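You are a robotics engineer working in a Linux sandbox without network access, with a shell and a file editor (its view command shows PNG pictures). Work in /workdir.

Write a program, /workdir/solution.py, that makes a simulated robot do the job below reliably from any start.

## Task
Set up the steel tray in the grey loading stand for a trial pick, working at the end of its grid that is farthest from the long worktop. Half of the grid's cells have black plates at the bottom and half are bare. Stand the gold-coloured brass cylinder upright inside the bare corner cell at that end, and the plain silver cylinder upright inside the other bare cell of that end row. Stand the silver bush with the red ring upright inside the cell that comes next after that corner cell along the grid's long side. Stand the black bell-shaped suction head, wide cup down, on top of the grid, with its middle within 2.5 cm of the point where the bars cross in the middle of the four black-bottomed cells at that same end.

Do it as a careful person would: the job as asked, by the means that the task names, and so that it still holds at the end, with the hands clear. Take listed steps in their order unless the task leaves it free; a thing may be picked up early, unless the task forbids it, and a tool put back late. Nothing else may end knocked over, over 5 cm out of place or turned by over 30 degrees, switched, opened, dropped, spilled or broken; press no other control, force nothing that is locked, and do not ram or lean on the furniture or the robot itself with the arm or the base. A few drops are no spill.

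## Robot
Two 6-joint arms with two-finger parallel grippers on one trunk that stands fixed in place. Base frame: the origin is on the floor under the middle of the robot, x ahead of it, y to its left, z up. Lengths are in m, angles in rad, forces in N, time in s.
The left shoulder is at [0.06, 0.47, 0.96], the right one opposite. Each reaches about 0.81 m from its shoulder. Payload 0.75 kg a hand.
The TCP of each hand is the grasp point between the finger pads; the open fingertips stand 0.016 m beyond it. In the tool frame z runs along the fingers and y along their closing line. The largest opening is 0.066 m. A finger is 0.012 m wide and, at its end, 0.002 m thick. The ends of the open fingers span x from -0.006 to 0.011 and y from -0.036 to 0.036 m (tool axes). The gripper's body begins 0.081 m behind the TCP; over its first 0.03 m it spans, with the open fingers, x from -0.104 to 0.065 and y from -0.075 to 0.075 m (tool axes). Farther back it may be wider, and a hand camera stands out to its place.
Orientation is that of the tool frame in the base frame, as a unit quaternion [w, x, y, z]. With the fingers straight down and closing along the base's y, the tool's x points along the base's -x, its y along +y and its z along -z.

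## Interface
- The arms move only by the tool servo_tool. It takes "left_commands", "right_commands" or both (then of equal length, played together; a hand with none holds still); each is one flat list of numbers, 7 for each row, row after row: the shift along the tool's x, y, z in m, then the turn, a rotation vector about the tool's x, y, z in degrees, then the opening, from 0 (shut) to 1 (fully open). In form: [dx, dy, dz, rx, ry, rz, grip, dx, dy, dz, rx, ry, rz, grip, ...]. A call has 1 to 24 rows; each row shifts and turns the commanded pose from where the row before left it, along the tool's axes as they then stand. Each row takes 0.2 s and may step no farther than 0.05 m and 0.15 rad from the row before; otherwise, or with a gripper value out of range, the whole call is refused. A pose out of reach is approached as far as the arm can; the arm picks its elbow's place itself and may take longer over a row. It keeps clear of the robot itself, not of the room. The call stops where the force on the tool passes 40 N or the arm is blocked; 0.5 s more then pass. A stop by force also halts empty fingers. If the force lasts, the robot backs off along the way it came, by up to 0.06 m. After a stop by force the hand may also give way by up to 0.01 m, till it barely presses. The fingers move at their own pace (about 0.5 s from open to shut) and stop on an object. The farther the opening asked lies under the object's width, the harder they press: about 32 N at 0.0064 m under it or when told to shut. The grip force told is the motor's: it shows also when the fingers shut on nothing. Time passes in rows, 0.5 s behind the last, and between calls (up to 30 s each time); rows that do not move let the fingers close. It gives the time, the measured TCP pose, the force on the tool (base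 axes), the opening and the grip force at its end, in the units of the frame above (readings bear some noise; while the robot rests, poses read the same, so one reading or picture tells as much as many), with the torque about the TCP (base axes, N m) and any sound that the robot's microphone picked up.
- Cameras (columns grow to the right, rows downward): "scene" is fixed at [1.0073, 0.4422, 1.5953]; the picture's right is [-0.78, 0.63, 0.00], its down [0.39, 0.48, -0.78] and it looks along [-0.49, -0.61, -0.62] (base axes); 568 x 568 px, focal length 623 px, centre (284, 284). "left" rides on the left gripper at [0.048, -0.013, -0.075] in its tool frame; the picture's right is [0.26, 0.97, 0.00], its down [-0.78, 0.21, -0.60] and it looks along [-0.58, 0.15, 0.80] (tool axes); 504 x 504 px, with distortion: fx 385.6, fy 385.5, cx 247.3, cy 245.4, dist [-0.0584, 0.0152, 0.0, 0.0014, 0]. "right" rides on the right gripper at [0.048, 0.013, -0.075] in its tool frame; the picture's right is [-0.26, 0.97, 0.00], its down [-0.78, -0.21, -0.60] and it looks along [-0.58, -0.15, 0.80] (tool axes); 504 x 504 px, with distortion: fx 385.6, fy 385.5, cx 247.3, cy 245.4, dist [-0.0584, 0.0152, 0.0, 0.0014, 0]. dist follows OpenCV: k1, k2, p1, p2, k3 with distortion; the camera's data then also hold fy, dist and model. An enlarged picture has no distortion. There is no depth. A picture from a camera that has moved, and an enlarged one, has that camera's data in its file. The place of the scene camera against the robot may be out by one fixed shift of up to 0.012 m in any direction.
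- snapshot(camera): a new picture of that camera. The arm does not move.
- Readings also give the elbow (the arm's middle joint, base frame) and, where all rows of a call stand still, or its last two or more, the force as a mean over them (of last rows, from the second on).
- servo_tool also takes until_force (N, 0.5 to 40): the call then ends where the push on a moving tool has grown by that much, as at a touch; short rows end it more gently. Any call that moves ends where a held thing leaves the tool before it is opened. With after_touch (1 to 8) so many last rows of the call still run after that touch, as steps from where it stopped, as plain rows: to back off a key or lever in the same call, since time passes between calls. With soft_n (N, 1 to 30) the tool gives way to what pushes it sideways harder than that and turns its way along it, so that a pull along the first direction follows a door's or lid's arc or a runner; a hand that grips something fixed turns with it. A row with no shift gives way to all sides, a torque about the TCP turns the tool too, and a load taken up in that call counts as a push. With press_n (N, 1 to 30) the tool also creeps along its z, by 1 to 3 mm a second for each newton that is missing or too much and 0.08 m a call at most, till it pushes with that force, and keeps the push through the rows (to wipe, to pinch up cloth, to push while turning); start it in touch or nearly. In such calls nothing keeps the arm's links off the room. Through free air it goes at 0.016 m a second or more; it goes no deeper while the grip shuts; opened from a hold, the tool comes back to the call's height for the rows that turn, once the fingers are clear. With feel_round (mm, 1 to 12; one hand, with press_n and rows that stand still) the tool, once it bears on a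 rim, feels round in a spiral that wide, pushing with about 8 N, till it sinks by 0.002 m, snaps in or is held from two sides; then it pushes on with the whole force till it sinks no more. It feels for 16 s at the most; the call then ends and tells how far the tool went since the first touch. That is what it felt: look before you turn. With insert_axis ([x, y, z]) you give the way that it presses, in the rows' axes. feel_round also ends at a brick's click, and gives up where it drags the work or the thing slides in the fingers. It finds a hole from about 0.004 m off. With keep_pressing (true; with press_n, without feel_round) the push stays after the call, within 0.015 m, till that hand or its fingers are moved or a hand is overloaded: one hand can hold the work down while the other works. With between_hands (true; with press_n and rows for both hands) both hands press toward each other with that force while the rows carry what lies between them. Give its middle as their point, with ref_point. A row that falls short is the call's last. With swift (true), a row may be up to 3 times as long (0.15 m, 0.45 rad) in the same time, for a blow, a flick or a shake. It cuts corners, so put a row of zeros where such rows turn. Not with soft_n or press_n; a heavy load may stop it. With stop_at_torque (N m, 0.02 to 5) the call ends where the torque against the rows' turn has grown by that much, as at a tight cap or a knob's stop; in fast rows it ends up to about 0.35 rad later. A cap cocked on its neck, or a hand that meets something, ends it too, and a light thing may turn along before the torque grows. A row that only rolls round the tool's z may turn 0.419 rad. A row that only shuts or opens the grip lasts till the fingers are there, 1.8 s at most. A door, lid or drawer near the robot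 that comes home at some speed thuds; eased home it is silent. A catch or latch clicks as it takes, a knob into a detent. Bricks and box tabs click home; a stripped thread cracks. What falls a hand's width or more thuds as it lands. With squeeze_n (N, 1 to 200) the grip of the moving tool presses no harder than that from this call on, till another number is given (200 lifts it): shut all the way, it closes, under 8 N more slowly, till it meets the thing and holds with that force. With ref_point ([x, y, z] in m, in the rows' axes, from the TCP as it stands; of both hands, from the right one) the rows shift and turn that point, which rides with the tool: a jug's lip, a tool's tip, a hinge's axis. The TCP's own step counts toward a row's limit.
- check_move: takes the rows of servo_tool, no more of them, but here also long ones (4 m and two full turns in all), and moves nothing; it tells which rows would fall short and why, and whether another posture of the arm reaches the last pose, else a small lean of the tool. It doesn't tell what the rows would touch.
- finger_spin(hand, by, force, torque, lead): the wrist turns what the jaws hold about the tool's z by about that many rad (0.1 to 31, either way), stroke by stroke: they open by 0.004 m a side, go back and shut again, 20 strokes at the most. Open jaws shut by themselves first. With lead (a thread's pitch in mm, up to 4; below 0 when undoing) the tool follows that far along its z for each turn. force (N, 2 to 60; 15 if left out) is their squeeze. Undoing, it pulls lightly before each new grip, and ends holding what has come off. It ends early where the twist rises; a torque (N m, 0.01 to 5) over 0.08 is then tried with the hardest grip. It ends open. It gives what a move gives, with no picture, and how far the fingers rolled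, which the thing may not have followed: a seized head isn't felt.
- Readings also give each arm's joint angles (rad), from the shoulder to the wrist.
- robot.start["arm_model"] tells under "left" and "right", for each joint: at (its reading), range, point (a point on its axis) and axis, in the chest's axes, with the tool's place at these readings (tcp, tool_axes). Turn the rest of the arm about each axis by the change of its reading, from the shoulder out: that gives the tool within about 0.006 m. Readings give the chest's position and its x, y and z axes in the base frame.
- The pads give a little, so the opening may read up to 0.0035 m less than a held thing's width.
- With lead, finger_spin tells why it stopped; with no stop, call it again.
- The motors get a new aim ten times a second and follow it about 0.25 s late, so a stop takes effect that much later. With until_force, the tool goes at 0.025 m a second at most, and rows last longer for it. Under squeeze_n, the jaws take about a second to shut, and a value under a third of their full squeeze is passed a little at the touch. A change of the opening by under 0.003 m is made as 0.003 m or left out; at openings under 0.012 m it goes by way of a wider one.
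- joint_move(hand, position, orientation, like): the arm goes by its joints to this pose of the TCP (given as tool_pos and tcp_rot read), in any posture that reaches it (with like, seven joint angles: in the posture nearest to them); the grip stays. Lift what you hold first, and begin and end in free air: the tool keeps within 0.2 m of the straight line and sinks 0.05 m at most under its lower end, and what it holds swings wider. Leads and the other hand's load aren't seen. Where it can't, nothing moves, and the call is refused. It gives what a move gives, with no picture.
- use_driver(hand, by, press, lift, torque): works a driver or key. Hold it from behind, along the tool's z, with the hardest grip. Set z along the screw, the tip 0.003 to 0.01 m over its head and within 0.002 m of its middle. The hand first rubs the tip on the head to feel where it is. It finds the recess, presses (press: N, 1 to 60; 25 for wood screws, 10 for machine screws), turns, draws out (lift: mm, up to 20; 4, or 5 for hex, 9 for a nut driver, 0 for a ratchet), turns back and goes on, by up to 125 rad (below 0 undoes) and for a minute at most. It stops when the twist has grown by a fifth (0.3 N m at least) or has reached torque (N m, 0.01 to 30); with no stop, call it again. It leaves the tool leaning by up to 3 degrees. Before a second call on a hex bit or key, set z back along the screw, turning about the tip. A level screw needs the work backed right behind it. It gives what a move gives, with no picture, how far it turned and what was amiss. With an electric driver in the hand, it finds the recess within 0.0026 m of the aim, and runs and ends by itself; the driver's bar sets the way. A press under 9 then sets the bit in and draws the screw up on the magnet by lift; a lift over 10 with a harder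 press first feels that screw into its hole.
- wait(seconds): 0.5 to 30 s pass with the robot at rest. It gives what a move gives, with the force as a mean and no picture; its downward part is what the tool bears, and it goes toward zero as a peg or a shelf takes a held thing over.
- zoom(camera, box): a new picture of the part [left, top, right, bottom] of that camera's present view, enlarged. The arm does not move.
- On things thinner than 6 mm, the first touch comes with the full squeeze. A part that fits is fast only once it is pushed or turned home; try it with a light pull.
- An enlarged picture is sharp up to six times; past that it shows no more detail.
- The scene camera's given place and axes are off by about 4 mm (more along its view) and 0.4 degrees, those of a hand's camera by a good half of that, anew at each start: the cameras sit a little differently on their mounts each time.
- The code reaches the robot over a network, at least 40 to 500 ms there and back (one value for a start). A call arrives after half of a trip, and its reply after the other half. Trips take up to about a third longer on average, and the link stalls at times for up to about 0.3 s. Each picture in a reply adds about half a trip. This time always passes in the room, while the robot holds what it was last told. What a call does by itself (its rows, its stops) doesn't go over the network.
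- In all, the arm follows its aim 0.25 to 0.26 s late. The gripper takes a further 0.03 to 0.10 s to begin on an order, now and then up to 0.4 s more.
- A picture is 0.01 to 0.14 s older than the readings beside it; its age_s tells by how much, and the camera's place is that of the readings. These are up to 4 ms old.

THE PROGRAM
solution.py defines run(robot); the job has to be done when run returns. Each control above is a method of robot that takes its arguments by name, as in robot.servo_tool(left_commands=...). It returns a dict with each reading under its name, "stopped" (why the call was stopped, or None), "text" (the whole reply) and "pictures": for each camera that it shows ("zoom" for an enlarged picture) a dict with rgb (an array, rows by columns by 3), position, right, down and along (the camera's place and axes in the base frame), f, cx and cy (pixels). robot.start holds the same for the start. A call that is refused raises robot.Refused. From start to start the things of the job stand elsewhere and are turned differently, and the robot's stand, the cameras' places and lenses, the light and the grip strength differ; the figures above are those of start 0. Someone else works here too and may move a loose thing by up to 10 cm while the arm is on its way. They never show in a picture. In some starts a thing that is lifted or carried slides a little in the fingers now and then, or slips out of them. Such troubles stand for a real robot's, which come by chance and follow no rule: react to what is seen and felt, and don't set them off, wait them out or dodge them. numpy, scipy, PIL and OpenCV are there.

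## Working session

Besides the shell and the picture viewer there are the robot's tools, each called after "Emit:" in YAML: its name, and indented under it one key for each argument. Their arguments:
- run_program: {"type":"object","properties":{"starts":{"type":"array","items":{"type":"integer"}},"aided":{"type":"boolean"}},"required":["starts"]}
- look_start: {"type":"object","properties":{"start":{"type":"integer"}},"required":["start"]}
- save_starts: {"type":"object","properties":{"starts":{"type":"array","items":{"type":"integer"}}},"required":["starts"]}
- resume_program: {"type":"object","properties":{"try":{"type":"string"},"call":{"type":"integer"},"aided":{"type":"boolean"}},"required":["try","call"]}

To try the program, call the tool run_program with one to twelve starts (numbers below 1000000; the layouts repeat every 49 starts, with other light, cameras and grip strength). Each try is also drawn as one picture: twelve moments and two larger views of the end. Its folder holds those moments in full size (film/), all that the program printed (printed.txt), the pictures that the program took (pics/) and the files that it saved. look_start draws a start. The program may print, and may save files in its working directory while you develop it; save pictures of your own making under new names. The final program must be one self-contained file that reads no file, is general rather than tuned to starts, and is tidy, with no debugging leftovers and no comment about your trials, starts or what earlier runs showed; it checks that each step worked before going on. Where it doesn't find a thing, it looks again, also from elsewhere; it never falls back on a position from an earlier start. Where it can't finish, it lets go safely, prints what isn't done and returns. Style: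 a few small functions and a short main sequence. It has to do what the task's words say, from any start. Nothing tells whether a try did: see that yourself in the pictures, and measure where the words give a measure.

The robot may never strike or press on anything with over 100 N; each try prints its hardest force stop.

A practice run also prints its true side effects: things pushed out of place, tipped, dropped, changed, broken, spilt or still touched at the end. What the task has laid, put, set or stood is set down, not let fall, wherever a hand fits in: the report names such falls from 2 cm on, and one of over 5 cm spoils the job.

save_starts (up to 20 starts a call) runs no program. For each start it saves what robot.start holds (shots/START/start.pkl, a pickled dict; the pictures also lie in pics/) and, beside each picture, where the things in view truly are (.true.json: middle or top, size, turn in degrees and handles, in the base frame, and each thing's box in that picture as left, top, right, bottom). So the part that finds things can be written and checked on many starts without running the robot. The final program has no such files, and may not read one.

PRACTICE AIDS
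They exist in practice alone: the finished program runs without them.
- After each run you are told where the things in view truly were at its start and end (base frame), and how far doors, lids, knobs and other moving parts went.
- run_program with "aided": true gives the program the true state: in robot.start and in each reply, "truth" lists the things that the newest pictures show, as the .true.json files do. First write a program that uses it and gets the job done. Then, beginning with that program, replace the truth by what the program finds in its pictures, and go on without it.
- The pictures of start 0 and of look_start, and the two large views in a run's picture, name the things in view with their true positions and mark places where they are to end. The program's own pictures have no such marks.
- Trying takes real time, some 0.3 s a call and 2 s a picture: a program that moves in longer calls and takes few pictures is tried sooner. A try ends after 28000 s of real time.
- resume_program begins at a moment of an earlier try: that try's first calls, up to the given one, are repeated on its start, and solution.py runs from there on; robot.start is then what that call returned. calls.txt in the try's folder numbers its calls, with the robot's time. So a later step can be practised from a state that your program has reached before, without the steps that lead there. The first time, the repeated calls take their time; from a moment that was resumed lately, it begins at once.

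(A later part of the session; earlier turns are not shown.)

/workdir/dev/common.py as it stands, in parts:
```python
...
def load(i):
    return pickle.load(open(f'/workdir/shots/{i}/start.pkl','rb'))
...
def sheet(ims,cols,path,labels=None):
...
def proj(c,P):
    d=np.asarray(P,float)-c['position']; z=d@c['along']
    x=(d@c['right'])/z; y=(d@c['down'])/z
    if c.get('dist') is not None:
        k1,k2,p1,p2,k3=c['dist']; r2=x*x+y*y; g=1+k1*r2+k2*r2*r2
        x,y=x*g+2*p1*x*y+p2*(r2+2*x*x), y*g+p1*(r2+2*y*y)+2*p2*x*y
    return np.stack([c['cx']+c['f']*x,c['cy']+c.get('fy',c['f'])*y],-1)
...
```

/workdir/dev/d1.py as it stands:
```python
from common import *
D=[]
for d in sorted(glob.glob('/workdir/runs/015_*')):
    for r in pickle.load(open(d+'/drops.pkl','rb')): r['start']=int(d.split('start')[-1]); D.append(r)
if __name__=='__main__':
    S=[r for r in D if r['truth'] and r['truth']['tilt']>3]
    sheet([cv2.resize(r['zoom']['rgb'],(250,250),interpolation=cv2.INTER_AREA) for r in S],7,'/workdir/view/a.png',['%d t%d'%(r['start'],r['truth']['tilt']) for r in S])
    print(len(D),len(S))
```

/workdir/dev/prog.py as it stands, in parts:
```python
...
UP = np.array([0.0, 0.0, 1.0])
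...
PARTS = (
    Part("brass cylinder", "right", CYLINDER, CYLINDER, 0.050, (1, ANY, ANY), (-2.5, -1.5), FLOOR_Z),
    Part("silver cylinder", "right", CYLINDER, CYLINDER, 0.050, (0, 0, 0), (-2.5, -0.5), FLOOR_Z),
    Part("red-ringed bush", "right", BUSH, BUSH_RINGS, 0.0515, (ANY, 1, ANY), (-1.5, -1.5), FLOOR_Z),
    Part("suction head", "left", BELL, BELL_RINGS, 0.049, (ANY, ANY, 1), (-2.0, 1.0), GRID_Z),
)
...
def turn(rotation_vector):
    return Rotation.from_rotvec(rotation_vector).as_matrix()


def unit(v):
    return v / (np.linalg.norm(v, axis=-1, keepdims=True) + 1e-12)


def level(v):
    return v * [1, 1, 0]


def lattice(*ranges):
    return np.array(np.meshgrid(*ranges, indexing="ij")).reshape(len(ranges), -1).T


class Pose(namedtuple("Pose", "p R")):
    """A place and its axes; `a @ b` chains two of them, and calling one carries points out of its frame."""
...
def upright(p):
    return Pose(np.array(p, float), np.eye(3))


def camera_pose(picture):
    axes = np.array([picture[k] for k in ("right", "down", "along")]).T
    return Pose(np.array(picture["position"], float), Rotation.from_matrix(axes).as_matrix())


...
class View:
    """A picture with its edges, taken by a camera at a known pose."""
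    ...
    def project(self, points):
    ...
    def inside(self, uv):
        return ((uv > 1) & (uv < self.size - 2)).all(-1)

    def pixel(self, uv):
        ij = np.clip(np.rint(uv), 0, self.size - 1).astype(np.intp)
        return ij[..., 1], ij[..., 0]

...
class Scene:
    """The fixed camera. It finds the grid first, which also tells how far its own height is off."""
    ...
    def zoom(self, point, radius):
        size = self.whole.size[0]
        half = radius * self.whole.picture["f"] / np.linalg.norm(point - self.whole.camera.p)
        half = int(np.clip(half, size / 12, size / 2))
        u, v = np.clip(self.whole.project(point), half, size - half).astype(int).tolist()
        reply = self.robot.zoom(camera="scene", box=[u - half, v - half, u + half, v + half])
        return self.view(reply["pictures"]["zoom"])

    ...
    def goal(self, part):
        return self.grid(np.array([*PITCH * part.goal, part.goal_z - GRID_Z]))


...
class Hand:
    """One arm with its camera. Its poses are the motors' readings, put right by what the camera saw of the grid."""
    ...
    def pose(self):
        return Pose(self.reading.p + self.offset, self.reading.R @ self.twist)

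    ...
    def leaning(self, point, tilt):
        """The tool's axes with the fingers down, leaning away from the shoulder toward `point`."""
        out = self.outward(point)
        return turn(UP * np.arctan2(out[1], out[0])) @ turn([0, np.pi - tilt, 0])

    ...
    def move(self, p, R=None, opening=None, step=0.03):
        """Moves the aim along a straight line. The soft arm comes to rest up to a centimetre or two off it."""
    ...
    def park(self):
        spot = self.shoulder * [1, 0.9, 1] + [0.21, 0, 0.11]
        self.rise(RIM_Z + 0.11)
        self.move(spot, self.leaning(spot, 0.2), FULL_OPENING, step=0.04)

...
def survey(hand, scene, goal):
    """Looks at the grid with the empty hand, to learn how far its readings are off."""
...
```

```bash
cd /workdir/dev; python d1.py; python - <<'E'
from d1 import *
for r in D:
    t=r['truth']
    g=[x for x in r['all'] if x['name']=='steel cell grid'][0]
    print(r['start'],r['part'],t and (np.array(t['centre'])-np.array(g['centre'])*[1,1,0]).round(3), t and t['tilt'], t and t.get('turn'))
print(D[0]['truth'])
E
```

```text
40 26
24 0 [-0.245 -0.077  0.862] 0 None
24 1 [-0.106 -0.161  0.853] 75 None
24 2 [-0.17  -0.183  0.854] 79 None
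24 3 [-0.175  0.104  0.835] 180 None
25 0 [-0.256 -0.067  0.849] 90 None
25 1 [-0.075 -0.167  0.853] 77 None
25 2 [-0.175 -0.177  0.847] 90 None
25 3 [-0.148  0.169  0.865] 14 None
26 0 [-0.243 -0.079  0.862] 0 None
26 1 [-0.221 -0.273  0.878] 90 None
26 2 [-0.171 -0.181  0.854] 80 None
26 3 [-0.139  0.165  0.863] 77 None
28 0 [-0.374 -0.052  0.89 ] 0 None
28 1 [-0.113 -0.173  0.861] 10 None
28 2 [-0.23  -0.281  0.889] 0 None
28 3 [-0.158  0.166  0.863] 77 None
29 0 [-0.251 -0.078  0.862] 0 None
29 1 [ 0.025 -0.232  0.89 ] 0 None
29 2 [-0.152 -0.179  0.846] 90 None
29 3 [-0.135  0.251  0.89 ] 0 None
30 0 [-0.275 -0.062  0.848] 86 None
30 1 [-0.123 -0.174  0.852] 79 None
30 2 [-0.183 -0.186  0.847] 88 None
30 3 [-0.13   0.176  0.864] 12 None
33 0 [-0.347 -0.051  0.89 ] 0 None
33 1 [-0.163 -0.162  0.862] 0 None
33 2 [-0.212 -0.256  0.889] 0 None
33 3 [-0.127  0.167  0.865] 15 None
35 0 [-0.267 -0.079  0.861] 9 None
35 1 [-0.099 -0.194  0.859] 58 None
35 2 [-0.153 -0.185  0.859] 5 None
35 3 [-0.16   0.165  0.866] 16 None
44 0 [-0.363 -0.059  0.89 ] 0 None
44 1 [-0.056 -0.177  0.849] 86 None
44 2 [-0.171 -0.251  0.889] 0 None
44 3 [-0.129  0.167  0.865] 15 None
45 0 [-0.363 -0.054  0.89 ] 0 None
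45 1 [-0.01  -0.177  0.856] 104 None
45 2 [-0.14  -0.182  0.854] 79 None
45 3 [-0.149  0.273  0.89 ] 0 None
{'name': 'brass blank', 'centre': [0.453, -0.129, 0.862], 'size': [0.035, 0.035, 0.06], 'yaw': 57.0, 'tilt': 0, 'foot_top_z': [0.832, 0.892]}
```

View /workdir/start0/pics/000_scene.png

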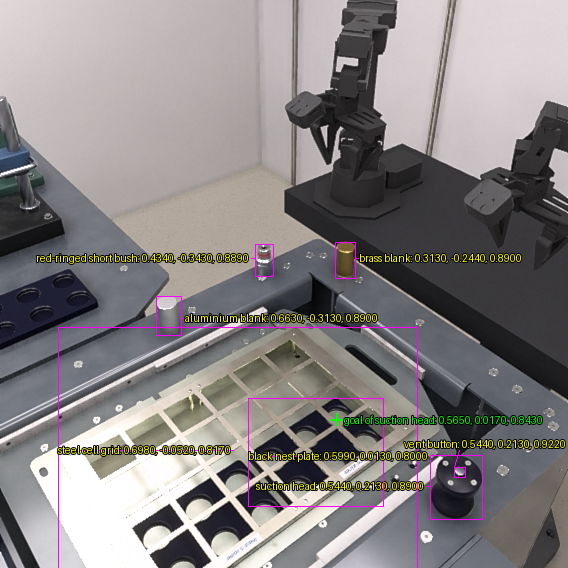

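View /workdir/view/a.png

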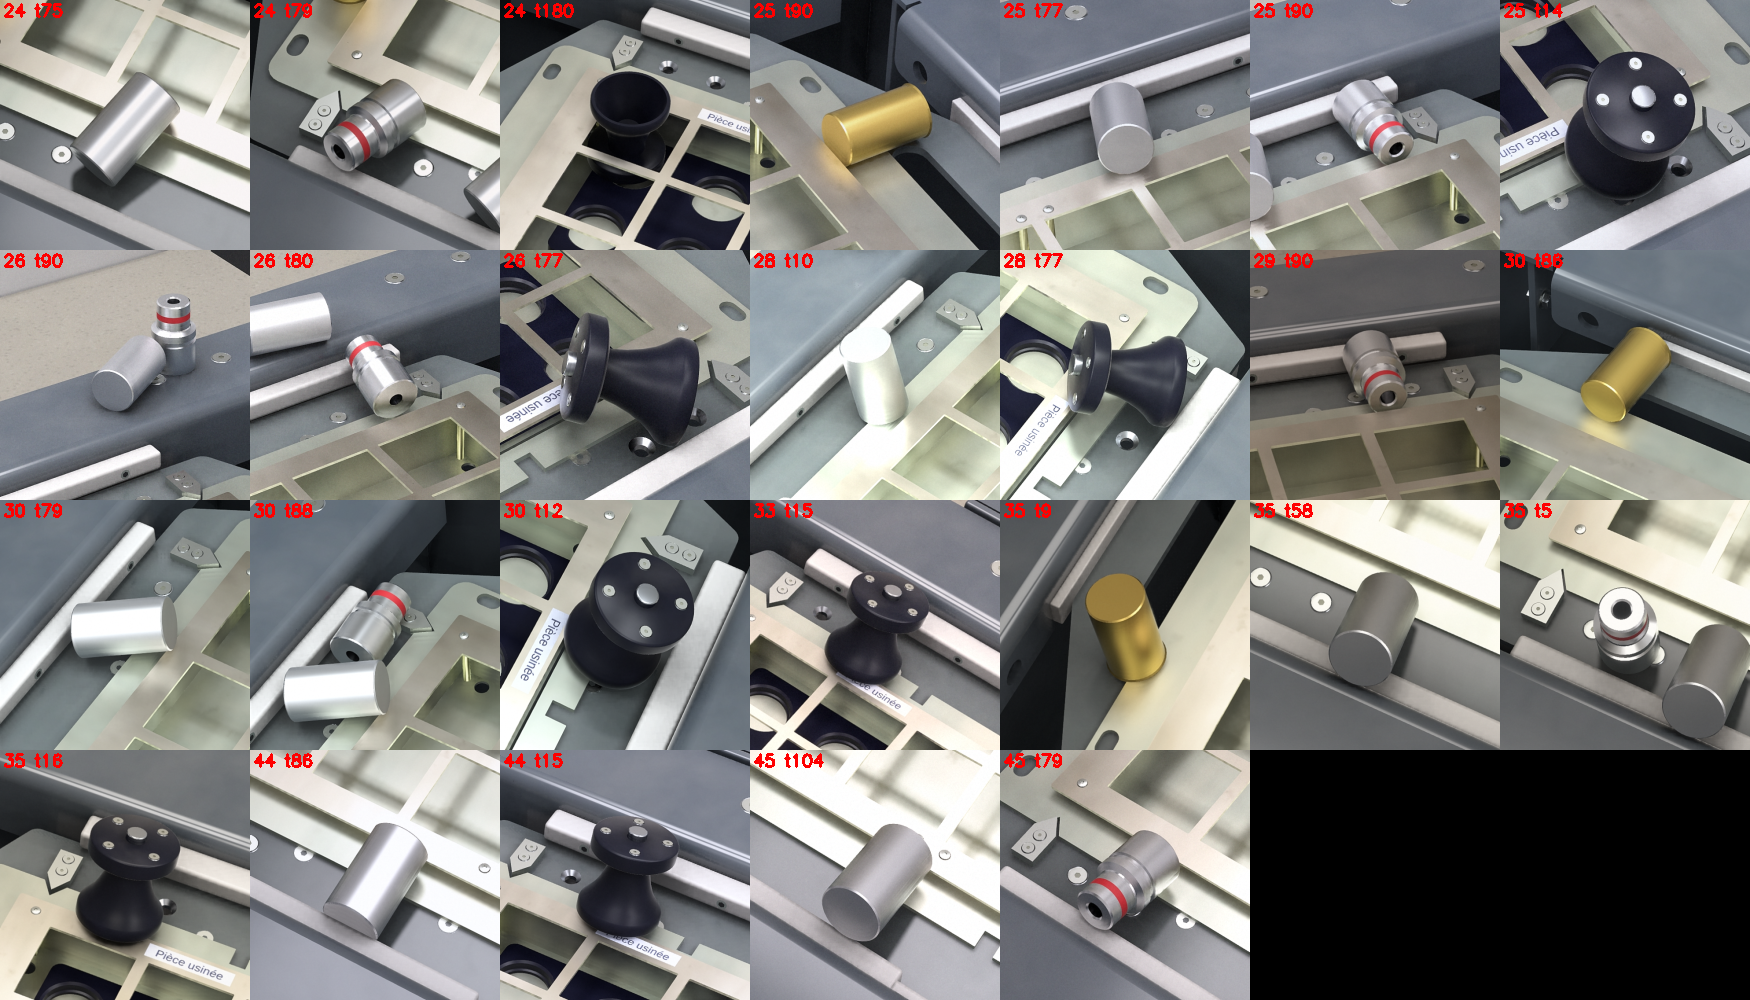

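```bash
cd /workdir; sed -n 310,345p dev/prog.py; cat runs/014_start17/log.txt | cut -c1-150 | head -150
```

```text
    def zoom(self, point, radius):
        size = self.whole.size[0]
        half = radius * self.whole.picture["f"] / np.linalg.norm(point - self.whole.camera.p)
        half = int(np.clip(half, size / 12, size / 2))
        u, v = np.clip(self.whole.project(point), half, size - half).astype(int).tolist()
        reply = self.robot.zoom(camera="scene", box=[u - half, v - half, u + half, v + half])
        return self.view(reply["pictures"]["zoom"])

    def likeliest_tray(self, places, R):
        """The place at which black plates show best under one half of a bright grid, and how well (-1 to 1)."""
        view = self.whole
        darkest = cv2.blur(cv2.erode(np.log(view.rgb.max(2) + 10), np.ones((7, 7))), (5, 5))
        top = lattice(np.arange(-0.24, 0.25, 0.02), np.arange(-0.16, 0.17, 0.02), [0])
        eye = ((view.camera.p - places) @ R)[:, None]
        bottom = (top + (top - eye) * (GRID_Z - PLATE_Z) / eye[..., 2:])[..., :2]
        black = (np.abs(top[:, :2]) < [3, 2] * PITCH - 0.004).all(-1)
        black = black & (np.abs(bottom - [0, 1] * PITCH) < [3, 1] * PITCH).all(-1)
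        uv = view.project(places[:, None] + top @ R.T)
        shown = view.inside(uv)
        a, b = (unit(shown * (q - (q * shown).sum(1, keepdims=True) / (shown.sum(1, keepdims=True) + 1e-6)))
                for q in (-darkest[view.pixel(uv)], black))
        likeness = (a * b).sum(1) * (shown.mean(1) > 0.6)
        return likeness.max(), Pose(places[likeness.argmax()], R)

    def find_grid(self):
        places = lattice(np.arange(0.4, 1.0, 0.012), np.arange(-0.4, 0.4, 0.012), [GRID_Z])
        neighbours = lattice([-1, 0, 1], [-1, 0, 1], [0]) * [*PITCH, 0]
        for radius in (0.2, 0.16, 0.25):
            turns = turn(np.outer(np.radians(np.arange(-20, 21, 5)), UP))
            grid = max((self.likeliest_tray(places, R) for R in turns), key=lambda found: found[0])[1]
            view = self.zoom(grid(np.array([-0.06, 0, 0])), radius)
            grid, match = fit(view, grid_edges(view, grid), grid, [0.015, 0.015, 0.004, 0, 0, 0.05], grid.p, 20000)
            grid = self.likeliest_tray(grid(neighbours), grid.R)[1]
            LOG('scene grid', grid.p, match)
            self.shift += UP * (GRID_Z - grid.p[2]) * (match > 0.35)
   4.5 #5 scene grid [ 0.745 -0.002  0.828] 0.6784
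   4.5 #8 inspect silver cylinder [ 0.553 -0.242  0.86 ] 0.704 1
   4.5 #9 inspect red-ringed bush [ 0.5   -0.277  0.86 ] 0.5096 1
   4.5 #10 inspect brass cylinder [ 0.397 -0.275  0.86 ] 0.8002 1
  19.7 #13 fingers [-0.9 -1.1  0.9] 0.6214
  19.7 #13 grid [ 0.4  0.4 -8. ] [ 5.965  2.198 -4.567] 0.5716
  25.8 #16 sight brass cylinder [ 9.8 -1.  -1. ] [0.326 0.65 ] 0.7301 1
  28.1 #18 sight brass cylinder [ 1.6 -1.9 -0.1] [-0.641  0.706] 0.7337 1
  31.3 #20 miss [-1.3 -0.4 -0.6] 22
  32.8 #22 sight brass cylinder [-0.7 -1.5  0.4] [0.192 0.952] 0.6749 1
  32.8 #22 held [ 2.7  0.1 -1.3] 0.0343
  34.9 #22    truth brass bla [0.406, -0.277, 0.904] 3
  35.7 #23    truth brass bla [0.406, -0.278, 0.911] 3
  37.0 #24    truth brass bla [0.371, -0.259, 0.917] 2
  37.0 #25 carry [2.6 0.3 7.2] [ 0.366 -0.261  0.88 ] -0.0115
  38.3 #25    truth brass bla [0.363, -0.208, 0.911] 1
  38.3 #26 carry [-5.1 -3.9  0.9] [ 0.366 -0.206  0.88 ] -0.003158
  39.7 #26    truth brass bla [0.368, -0.149, 0.908] 0
  39.7 #27 carry [ 1.3 -0.7  0.9] [ 0.367 -0.151  0.88 ] -0.002317
  41.1 #27    truth brass bla [0.367, -0.1, 0.905] 0
  41.1 #28 carry [ 0.5 -1.2 -1.9] [ 0.367 -0.101  0.88 ] -0.004275
  42.5 #28    truth brass bla [0.372, -0.05, 0.906] 0
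  42.5 #29 carry [ 0.6 -0.1  0.3] [ 0.372 -0.052  0.88 ] -0.003758
  43.9 #29    truth brass bla [0.421, -0.058, 0.906] 0
  43.9 #30 carry [-3.7  3.6 -0.8] [ 0.425 -0.064  0.88 ] -0.004617
  45.3 #30    truth brass bla [0.472, -0.073, 0.907] 1
  45.3 #31 carry [-0.6 -1.2  0.2] [ 0.473 -0.076  0.88 ] -0.003858
  46.8 #31    truth brass bla [0.525, -0.082, 0.885] 1
  46.8 #32 carry [-0.7  1.2 -1.7] [ 0.526 -0.088  0.86 ] -0.005717
  48.1 #32    truth brass bla [0.578, -0.096, 0.885] 1
  48.1 #33 carry [ 0.2 -0.6 -2.3] [ 0.578 -0.1    0.86 ] -0.006358
  48.1 #34 inhand [0.5 1.  2.1] 0.7049
  48.1 #34 grid [-3.8  1.3 -0.9] [0.164 0.821 0.345] 0.4755
  50.2 #34    truth brass bla [0.581, -0.097, 0.882] 0
  50.2 #35 down [-1.8 -0.1 57.3] 0.053 -0.003065
  51.4 #35    truth brass bla [0.583, -0.096, 0.868] 0
  51.4 #36 down [ 1.   1.1 42.8] 0.041 -0.001257
  52.4 #36    truth brass bla [0.58, -0.099, 0.845] 1
  52.4 #37 down [-2.5 -2.  20.2] 0.029 -0.01017
  53.2 #38 down [-2.9 -2.2 19.3] 0.017 -0.007911
  54.2 #38    truth brass bla [0.582, -0.097, 0.834] 1
  54.2 #39 down [ 0.6 -0.2  9.3] 0.005 -0.003538
  55.0 #39    truth brass bla [0.584, -0.096, 0.832] 0
  55.0 #40 touch [1.7 0.7 7.5] -0.001338
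  55.8 #40    truth brass bla [0.583, -0.096, 0.826] 1
  55.8 #41 touch [1.2 0.2 0.9] -0.003938
  56.6 #41    truth brass bla [0.585, -0.095, 0.825] 0
  56.6 #42 touch [3.3 1.5 0.2] -0.0006378
  57.4 #43 touch [ 4.8  2.1 -0.3] 0.002962
  61.7 #48 sight brass cylinder [ 6.6  1.5 -1.2] [0.816 0.547] 0.6529 1
  68.3 #53 inspect red-ringed bush [ 0.5   -0.276  0.86 ] 0.5468 1
  68.3 #54 inspect silver cylinder [ 0.553 -0.242  0.86 ] 0.7119 1
  76.4 #55    truth red-ringe [0.476, -0.282, 0.889] 0
  76.4 #56    truth red-ringe [0.455, -0.286, 0.889] 0
  76.4 #57 sight silver cylinder [  7.6 -12.2  -0.1] [-1.667  0.721] 0.7188 1
  78.6 #57    truth red-ringe [0.452, -0.287, 0.889] 0
  78.6 #59 sight silver cylinder [0.2 0.6 0.2] [-1.789  0.81 ] 0.7054 1
  82.2 #62 miss [-1.9 -0.9 -0.4] 33
  83.7 #64 sight silver cylinder [-0.7 -0.   0.2] [-0.137  1.336] 0.6805 1
  83.7 #64 held [ 1.1  0.1 -1.5] 0.0341
  85.8 #64    truth aluminium [0.559, -0.244, 0.898] 2
  86.6 #65    truth aluminium [0.559, -0.245, 0.906] 2
  88.3 #66    truth aluminium [0.571, -0.176, 0.849] 86
  88.3 #66 STOP stopped in row 3 (right hand): the held thing left the tool; the commanded pose is now the measured one
  88.3 #67 TROUBLE silver cylinder stopped in row 3 (right hand): the held thing left the tool; the commanded pose is now the measured one
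  94.3 #73 inspect red-ringed bush [ 0.445 -0.289  0.86 ] 0.4689 1
  94.3 #74 inspect silver cylinder [ 0.445 -0.289  0.86 ] 0.2209 0
  94.3 #75 inspect silver cylinder [0.527 0.337 0.86 ] 0.1135 1
  94.3 #76 inspect silver cylinder [0.798 0.327 0.86 ] 0.2597 1
  94.3 #78 inspect red-ringed bush [ 0.445 -0.289  0.86 ] 0.4901 1
 105.3 #81 sight red-ringed bush [  5.9 -16.6   1.7] [0.209 1.737] 0.6561 1
 107.5 #83 sight red-ringed bush [ 4.1 -2.2 -0.9] [-1.09  2.36] 0.5708 1
 111.4 #86 miss [-2.1 -0.1 -0.8] 37
 112.4 #86    truth red-ringe [0.453, -0.289, 0.889] 0
 112.4 #88 sight red-ringed bush [-0.  -1.6 -0.2] [-0.465  2.877] 0.5848 1
 112.4 #88 held [ 2.1  0.4 -1.2] 0.0253
 114.6 #88    truth red-ringe [0.454, -0.294, 0.908] 2
 115.8 #89    truth red-ringe [0.494, -0.274, 0.915] 1
 115.8 #90 carry [-1.2 -1.8  8.1] [ 0.493 -0.288  0.88 ] 0.004136
 117.2 #90    truth red-ringe [0.538, -0.248, 0.908] 1
 117.2 #91 carry [ 0.8 -0.3  1.2] [ 0.536 -0.264  0.88 ] 0.005373
 118.6 #91    truth red-ringe [0.567, -0.21, 0.906] 1
 118.6 #92 carry [ 0.5  0.1 -0.7] [ 0.565 -0.226  0.88 ] 0.004709
 120.0 #92    truth red-ringe [0.594, -0.17, 0.906] 1
 120.0 #93 carry [ 0.9 -0.5 -0.6] [ 0.592 -0.184  0.88 ] 0.004145
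 121.4 #93    truth red-ringe [0.621, -0.129, 0.906] 2
 121.4 #94 carry [ 1.1 -0.   0.2] [ 0.618 -0.142  0.88 ] 0.004382
 122.8 #94    truth red-ringe [0.647, -0.088, 0.901] 2
 122.8 #95 carry [0.5 1.1 0.2] [ 0.645 -0.1    0.875] 0.004618
 122.8 #96 inhand [-0.5  0.8  0.5] 0.5271
 122.8 #96 grid [-3.2  4.2 -1.7] [-1.521 -0.463 -1.762] 0.5416
 124.9 #96    truth red-ringe [0.647, -0.091, 0.884] 2
 124.9 #97 down [-1.6  3.7 61.4] 0.065 0.0001169
 125.9 #97    truth red-ringe [0.649, -0.095, 0.876] 2
 125.9 #98 down [ 0.4 -1.1 53.9] 0.053 0.0009993
 127.0 #98    truth red-ringe [0.649, -0.096, 0.864] 2
 127.0 #99 down [ 0.4 -2.2 41.4] 0.041 0.001387
 128.0 #99    truth red-ringe [0.651, -0.094, 0.86] 2
 128.0 #100 down [ 3.  -1.  37.9] 0.029 0.01027
 129.2 #100    truth red-ringe [0.65, -0.094, 0.839] 2
 129.2 #101 down [ 2.4 -1.7 16.6] 0.017 0.009809
 130.1 #101    truth red-ringe [0.649, -0.093, 0.827] 2
 130.1 #102 down [ 1.6 -1.   5.4] 0.005 0.01015
 130.9 #102    truth red-ringe [0.648, -0.093, 0.824] 2
 130.9 #103 touch [ 1.2 -1.1  1.9] 0.01065
 131.7 #104 touch [ 2.1 -0.4  1.7] 0.01455
 132.5 #105 touch [3.5 0.3 1.5] 0.01835
 138.0 #111 sight red-ringed bush [ 1.8 -0.4  0.3] [ 0.094 -0.416] 0.5044 1
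 144.7 #116 inspect suction head [0.534 0.283 0.86 ] 0.6727 1
 151.3 #119 fingers [ 0.6 -0.5 -0.2] 0.5161
 151.3 #119 grid [-1.6 -7.  -6.4] [-2.571  0.102  2.465] 0.6887
 157.6 #122 sight suction head [ 1.9  1.1 -2.6] [-0.055 -0.482] 0.7098 1
 159.9 #124 sight suction head [ 0.1 -0.4  0.2] [-0.362 -0.38 ] 0.6634 1
 162.3 #125 miss [0.7 0.1 0.1] 37
 163.8 #127 sight suction head [ 0.  -1.   0.8] [-0.514 -0.126] 0.4755 1
 163.8 #127 held [ 0.5  0.3 -0.8] 0.0557
 166.2 #127    truth suction h [0.538, 0.285, 0.904] 2
 167.0 #128    truth suction h [0.539, 0.284, 0.912] 2
 168.2 #129    truth suction h [0.552, 0.245, 0.915] 0
 168.2 #130 carry [-1.3  2.8  2.7] [0.551 0.241 0.88 ] -0.001319
 170.1 #130    truth suction h [0.584, 0.096, 0.839] 156
 170.1 #130 STOP stopped in row 3 (left hand): the held thing left the tool; the commanded pose is now the measured one
 170.1 #131 TROUBLE suction head stopped in row 3 (left hand): the held thing left the tool; the commanded pose is now the measured one
 171.3 #131    truth suction h [0.57, 0.099, 0.835] 180
 176.1 #137 inspect suction head [ 0.481 -0.203  0.86 ] 0.136 1
 176.1 #138 inspect suction head [ 0.545 -0.221  0.86 ] 0.1413 0.9789
 176.1 #139 inspect suction head [ 0.38  -0.309  0.86 ] 0.07621 0.4501
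 176.1 #140 inspect brass cylinder [ 0.581 -0.097  0.795] 0.5721 1
 176.1 #141 inspect silver cylinder [ 0.589 -0.026  0.795] 0.1331 0
 176.1 #142 inspect red-ringed bush [ 0.644 -0.095  0.795] 0.5785 1
 176.1 #143 inspect suction head [0.595 0.052 0.84 ] 0.1236 1
```

```bash
cd /workdir; cat > dev/x1.py <<'E'

import pickle
def LOG(*a): pass
def run(robot):
    hands = {side: Hand(robot, side) for side in ("left", "right")}
    for hand in hands.values(): hand.park()
    scene = Scene(robot); hand=hands['right']; out=[]
    survey(hand, scene, scene.goal(PARTS[0]))
    def q(tag):
        r=robot.wait(seconds=0.5); k=[k for k in r if 'angles' in k and k.startswith('right')][0]
        e=Rotation.from_matrix(hand.command.R.T@hand.reading.R).as_rotvec()
        print(tag,np.round(r[k],2),((hand.reading.p-hand.command.p)*1000).round(),np.degrees(e).round(1),round(r['time'],1))
    spot=np.array([0.45,-0.2,1.02])
    for roll in (0,90,-90):
        hand.move(spot,hand.leaning(spot,0.3)@turn(UP*np.radians(roll))); q('roll%d'%roll)
        v=scene.zoom(hand.pose.p+UP*0.08,0.16); out.append((v.picture,scene.shift,hand.pose.p,hand.pose.R,hand.width))
    hand.move(spot,hand.leaning(spot,0.3))
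    for t in (30,40,50,60,70,50,30):
        hand.move(spot,hand.leaning(spot,np.radians(t))); q('tilt%d'%t)
    for t in (70,22):
        hand.move(spot,hand.leaning(spot,np.radians(t))); q('tilt%d'%t)
    hand.park()
    pickle.dump(out,open('x1.pkl','wb'))
E
cat dev/prog.py dev/x1.py > solution.py
```

```text
(no output)
```

Emit:
run_program:
  starts: [0]
  aided: true

```text
start 0: the program ran to its end; ended at 61 s after 38 calls; force stops 0; side effects: none; picture: runs/016_start0/film.png
truly, at the start (base frame, m): red-ringed short bush middle [0.434, -0.343, 0.889], turned 173.0 degrees; aluminium blank middle [0.663, -0.313, 0.89], turned 127.0 degrees; brass blank middle [0.313, -0.244, 0.89], turned -85.0 degrees; suction head middle [0.544, 0.213, 0.89], turned 63.0 degrees; steel cell grid middle [0.698, -0.052, 0.817], turned 90.0 degrees; vent button middle [0.544, 0.213, 0.922], slid to -0.0 (shut 0.0, open 0.003); black nest plate middle [0.599, 0.013, 0.8], turned 90.0 degrees
truly, at the end (base frame, m): red-ringed short bush middle [0.434, -0.343, 0.889], turned 173.0 degrees; aluminium blank middle [0.663, -0.313, 0.89], turned 127.0 degrees; brass blank middle [0.313, -0.244, 0.89], turned -85.0 degrees; suction head middle [0.544, 0.213, 0.89], turned 63.0 degrees; steel cell grid middle [0.698, -0.052, 0.817], turned 90.0 degrees; vent button middle [0.544, 0.213, 0.922], slid to -0.0 (shut 0.0, open 0.003)
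truly, parts that move: vent button slides from 0 (shut) to 3 (open) mm: -0 at the start, -0 to -0 on the way, -0 at the end; sliding carrier plate slides from 0 (shut) to 240 (open) mm: 0 at the start, 0 to 0 on the way, 0 at the end
roll0 [ 0.57  0.2   0.    1.46  0.05  1.2  -0.06] [-2. -1.  1.] [-0.1 -0.4 -0.2] 18.2
roll90 [0.57 0.2  0.   1.5  0.04 1.13 1.52] [ 3.  1. -9.] [ 1.1  0.2 -0.1] 23.6
roll-90 [ 0.59  0.22  0.    1.44 -0.02  1.22 -1.57] [-0. -2.  2.] [ 0.2 -0.1  0.5] 32.2
tilt30 [ 0.56  0.11  0.    1.67  0.08  0.89 -0.09] [  1.   2. -10.] [-0.5  1.7  0.1] 38.7
tilt40 [ 0.56  0.03  0.    1.84  0.1   0.62 -0.11] [  2.   2. -10.] [0.  1.3 0.3] 41.1
tilt50 [ 0.56 -0.02  0.    1.98  0.2   0.36 -0.22] [ 1.  3. -9.] [-0.4  1.5 -0.1] 43.5
tilt60 [ 0.56 -0.04  0.    2.11  0.87  0.1  -0.89] [ 2.  2. -8.] [-0.2  1.1 -0.4] 46.0
tilt70 [ 0.56 -0.05  0.    2.12  1.1   0.09 -1.12] [ 2.  3. -8.] [-0.4 10.1  0.1] 48.1
tilt50 [ 0.56 -0.05  0.    2.12  0.93  0.1  -0.96] [  0.   1. -11.] [-0.4 -8.9 -0.1] 50.6
tilt30 [ 0.56 -0.    0.    1.85  0.11  0.62 -0.12] [-2. -2.  2.] [ -0.  -10.5  -0.2] 53.4
tilt70 [ 0.56 -0.05  0.    2.12  1.14  0.1  -1.16] [ 1.  4. -8.] [-0.6 10.3  0. ] 56.3
tilt22 [ 0.56 -0.05  0.    2.12  0.9   0.1  -0.92] [  0.   1. -11.] [ -0.3 -36.8  -1. ] 58.7
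```

```bash
cd /workdir; tail -18 runs/016_start0/calls.txt | cut -c1-400; cd dev; python - <<'E'
from common import *
X=pickle.load(open('/workdir/runs/016_start0/x1.pkl','rb'))
ims=[]
for pic,shift,p,R,w in X:
    im=np.ascontiguousarray((255*(pic['rgb']/255.)**0.6).astype(np.uint8))
    c=dict(pic); c['position']=np.array(pic['position'])+shift
    for z,col in ((-0.081,(255,0,0)),(-0.111,(0,255,0))):
        P=np.array([[-.104,-.075,z],[.065,-.075,z],[.065,.075,z],[-.104,.075,z]])@R.T+p
        cv2.polylines(im,[proj(c,P).astype(np.int32)],True,col,1)
    u=proj(c,np.array([p,p+R@[0.048,0.013,-0.075]])).astype(int)
    for a in u: cv2.circle(im,tuple(a.tolist()),3,(255,255,0),-1)
    ims.append(im)
sheet(ims,3,'/workdir/view/a.png')
E
```

```text
21 38.7 s wait
22 39.9 s servo_tool
23 41.1 s wait
24 42.3 s servo_tool
25 43.5 s wait
26 44.7 s servo_tool
27 46.0 s wait
28 46.9 s servo_tool
29 48.1 s wait
30 49.3 s servo_tool
31 50.6 s wait
32 52.2 s servo_tool
33 53.4 s wait
34 55.1 s servo_tool
35 56.3 s wait
36 57.5 s servo_tool
37 58.7 s wait
38 61.3 s servo_tool
```

View /workdir/view/a.png

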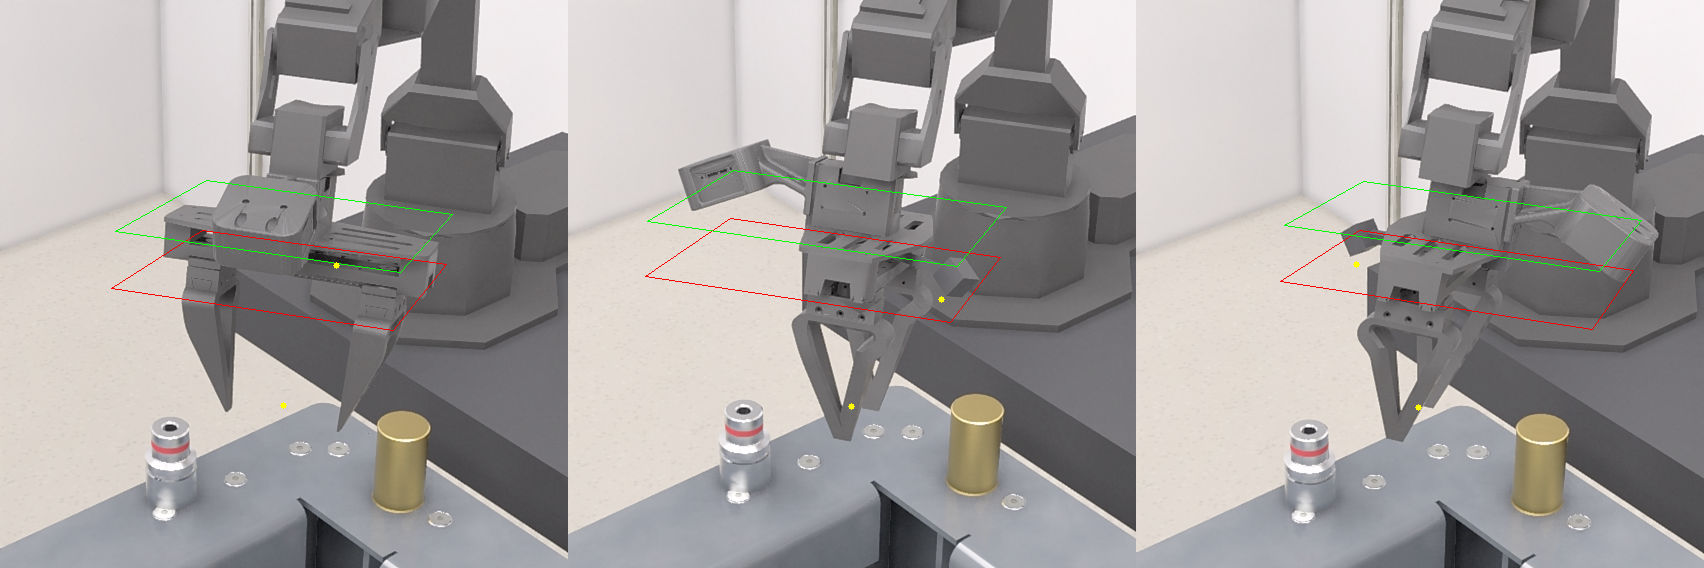

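```bash
cd /workdir/dev; cp prog.py prog_v2.py; cat > d2.py <<'E'
import sys,time
from d1 import *
from prog_v2 import *
import prog_v2 as P
P.LOG=lambda *a:None
def tipped(axis):
    c=np.cross(UP,axis); return turn(unit(c+[1e-9,0,0])*np.arccos(np.clip(axis[...,2:],-1,1)))
def sphere(n):
    k=np.arange(n); z=1-2*k/(n-1); a=k*2.39996
    return np.c_[np.sqrt(1-z*z)*np.cos(a),np.sqrt(1-z*z)*np.sin(a),z]
def changes(after,before,grid):
    d=np.abs(np.sqrt(after.rgb+8)-np.sqrt(before.rgb+8)).max(2)
    m=cv2.blur(np.clip(d-0.3,0,1),(15,15))
    places=grid(lattice(np.arange(-0.46,0.25,0.005),np.arange(-0.34,0.34,0.005),[0.02]))
    uv=after.project(places); s=m[after.pixel(uv)]*after.inside(uv); out=[]
    for _ in range(4):
        b=places[s.argmax()]; out.append((b,s.max())); s[np.linalg.norm(places-b,axis=1)<0.05]=0
    return out,m
if __name__=='__main__':
  ims=[]
  for r in D:
    if not r['truth'] : continue
    grid=Pose(*r['grid']); mk=lambda p:View(p,upright(r['shift'])@camera_pose(p))
    A,B=mk(r['after']),mk(r['before'])
    g=[x for x in r['all'] if x['name']=='steel cell grid'][0]
    c=np.array(r['truth']['centre'])+level(grid.p-g['centre'])
    out,m=changes(A,B,grid)
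    print(r['start'],r['part'],r['truth']['tilt'],[(round(float(s),2),int(np.linalg.norm(A.project(b)-A.project(c)))) for b,s in out])
    ims.append(cv2.resize((m*255).astype(np.uint8),(220,220)))
  sheet(ims,8,'/workdir/view/a.png')
E
python d2.py
```

```text
24 0 0 [(1.0, 105), (1.0, 101), (1.0, 5), (0.99, 21)]
24 1 75 [(1.0, 60), (1.0, 87), (0.99, 17), (0.52, 10)]
24 2 79 [(0.98, 71), (0.98, 60), (0.96, 55), (0.96, 14)]
24 3 180 [(1.0, 67), (1.0, 12), (0.99, 82), (0.97, 16)]
25 0 90 [(1.0, 81), (1.0, 67), (1.0, 10), (0.97, 12)]
25 1 77 [(1.0, 3), (0.96, 57), (0.87, 41), (0.64, 18)]
25 2 90 [(0.94, 3), (0.9, 61), (0.78, 75), (0.4, 17)]
25 3 14 [(1.0, 91), (1.0, 15), (0.99, 90), (0.98, 54)]
26 0 0 [(1.0, 68), (1.0, 58), (1.0, 12), (1.0, 2)]
26 1 90 [(0.91, 9), (0.75, 13), (0.65, 12), (0.6, 13)]
26 2 80 [(1.0, 40), (0.97, 45), (0.94, 14), (0.93, 8)]
26 3 77 [(1.0, 117), (1.0, 18), (1.0, 13), (0.99, 117)]
28 0 0 [(1.0, 10), (1.0, 8), (1.0, 118), (1.0, 116)]
28 1 10 [(0.97, 66), (0.95, 3), (0.85, 46), (0.75, 29)]
28 2 0 [(0.94, 7), (0.66, 10), (0.47, 25), (0.01, 73)]
28 3 77 [(1.0, 83), (1.0, 6), (1.0, 20), (0.97, 70)]
29 0 0 [(1.0, 77), (1.0, 13), (1.0, 5), (1.0, 66)]
29 1 0 [(0.97, 13), (0.92, 5), (0.75, 19), (0.39, 22)]
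29 2 90 [(1.0, 46), (0.92, 1), (0.5, 16), (0.39, 35)]
29 3 0 [(0.56, 17), (0.44, 31), (0.36, 24), (0.32, 33)]
30 0 86 [(1.0, 116), (1.0, 13), (1.0, 10), (0.67, 129)]
30 1 79 [(1.0, 4), (0.99, 99), (0.92, 86), (0.75, 26)]
30 2 88 [(0.92, 7), (0.86, 58), (0.42, 39), (0.41, 18)]
30 3 12 [(1.0, 62), (1.0, 11), (1.0, 24), (0.96, 84)]
33 0 0 [(1.0, 74), (1.0, 5), (0.98, 80), (0.94, 15)]
33 1 0 [(1.0, 56), (1.0, 16), (0.59, 38), (0.42, 11)]
33 2 0 [(0.96, 18), (0.94, 66), (0.85, 9), (0.37, 63)]
33 3 15 [(1.0, 35), (1.0, 17), (1.0, 7), (0.94, 53)]
35 0 9 [(1.0, 118), (1.0, 8), (1.0, 19), (1.0, 109)]
35 1 58 [(1.0, 61), (1.0, 17), (0.99, 16), (0.83, 99)]
35 2 5 [(0.95, 141), (0.93, 16), (0.21, 15), (0.2, 133)]
35 3 16 [(1.0, 130), (1.0, 16), (0.99, 10), (0.98, 116)]
44 0 0 [(1.0, 9), (1.0, 14), (1.0, 116), (1.0, 137)]
44 1 86 [(1.0, 69), (0.95, 18), (0.7, 14), (0.33, 130)]
44 2 0 [(1.0, 19), (0.94, 33), (0.88, 46), (0.77, 9)]
44 3 15 [(1.0, 24), (1.0, 17), (1.0, 3), (0.97, 43)]
45 0 0 [(1.0, 97), (1.0, 8), (1.0, 109), (1.0, 14)]
45 1 104 [(1.0, 39), (1.0, 76), (0.93, 15), (0.57, 18)]
45 2 79 [(0.99, 18), (0.98, 77), (0.92, 77), (0.74, 11)]
45 3 0 [(0.32, 8), (0.17, 20), (0.12, 16), (0.08, 23)]
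```

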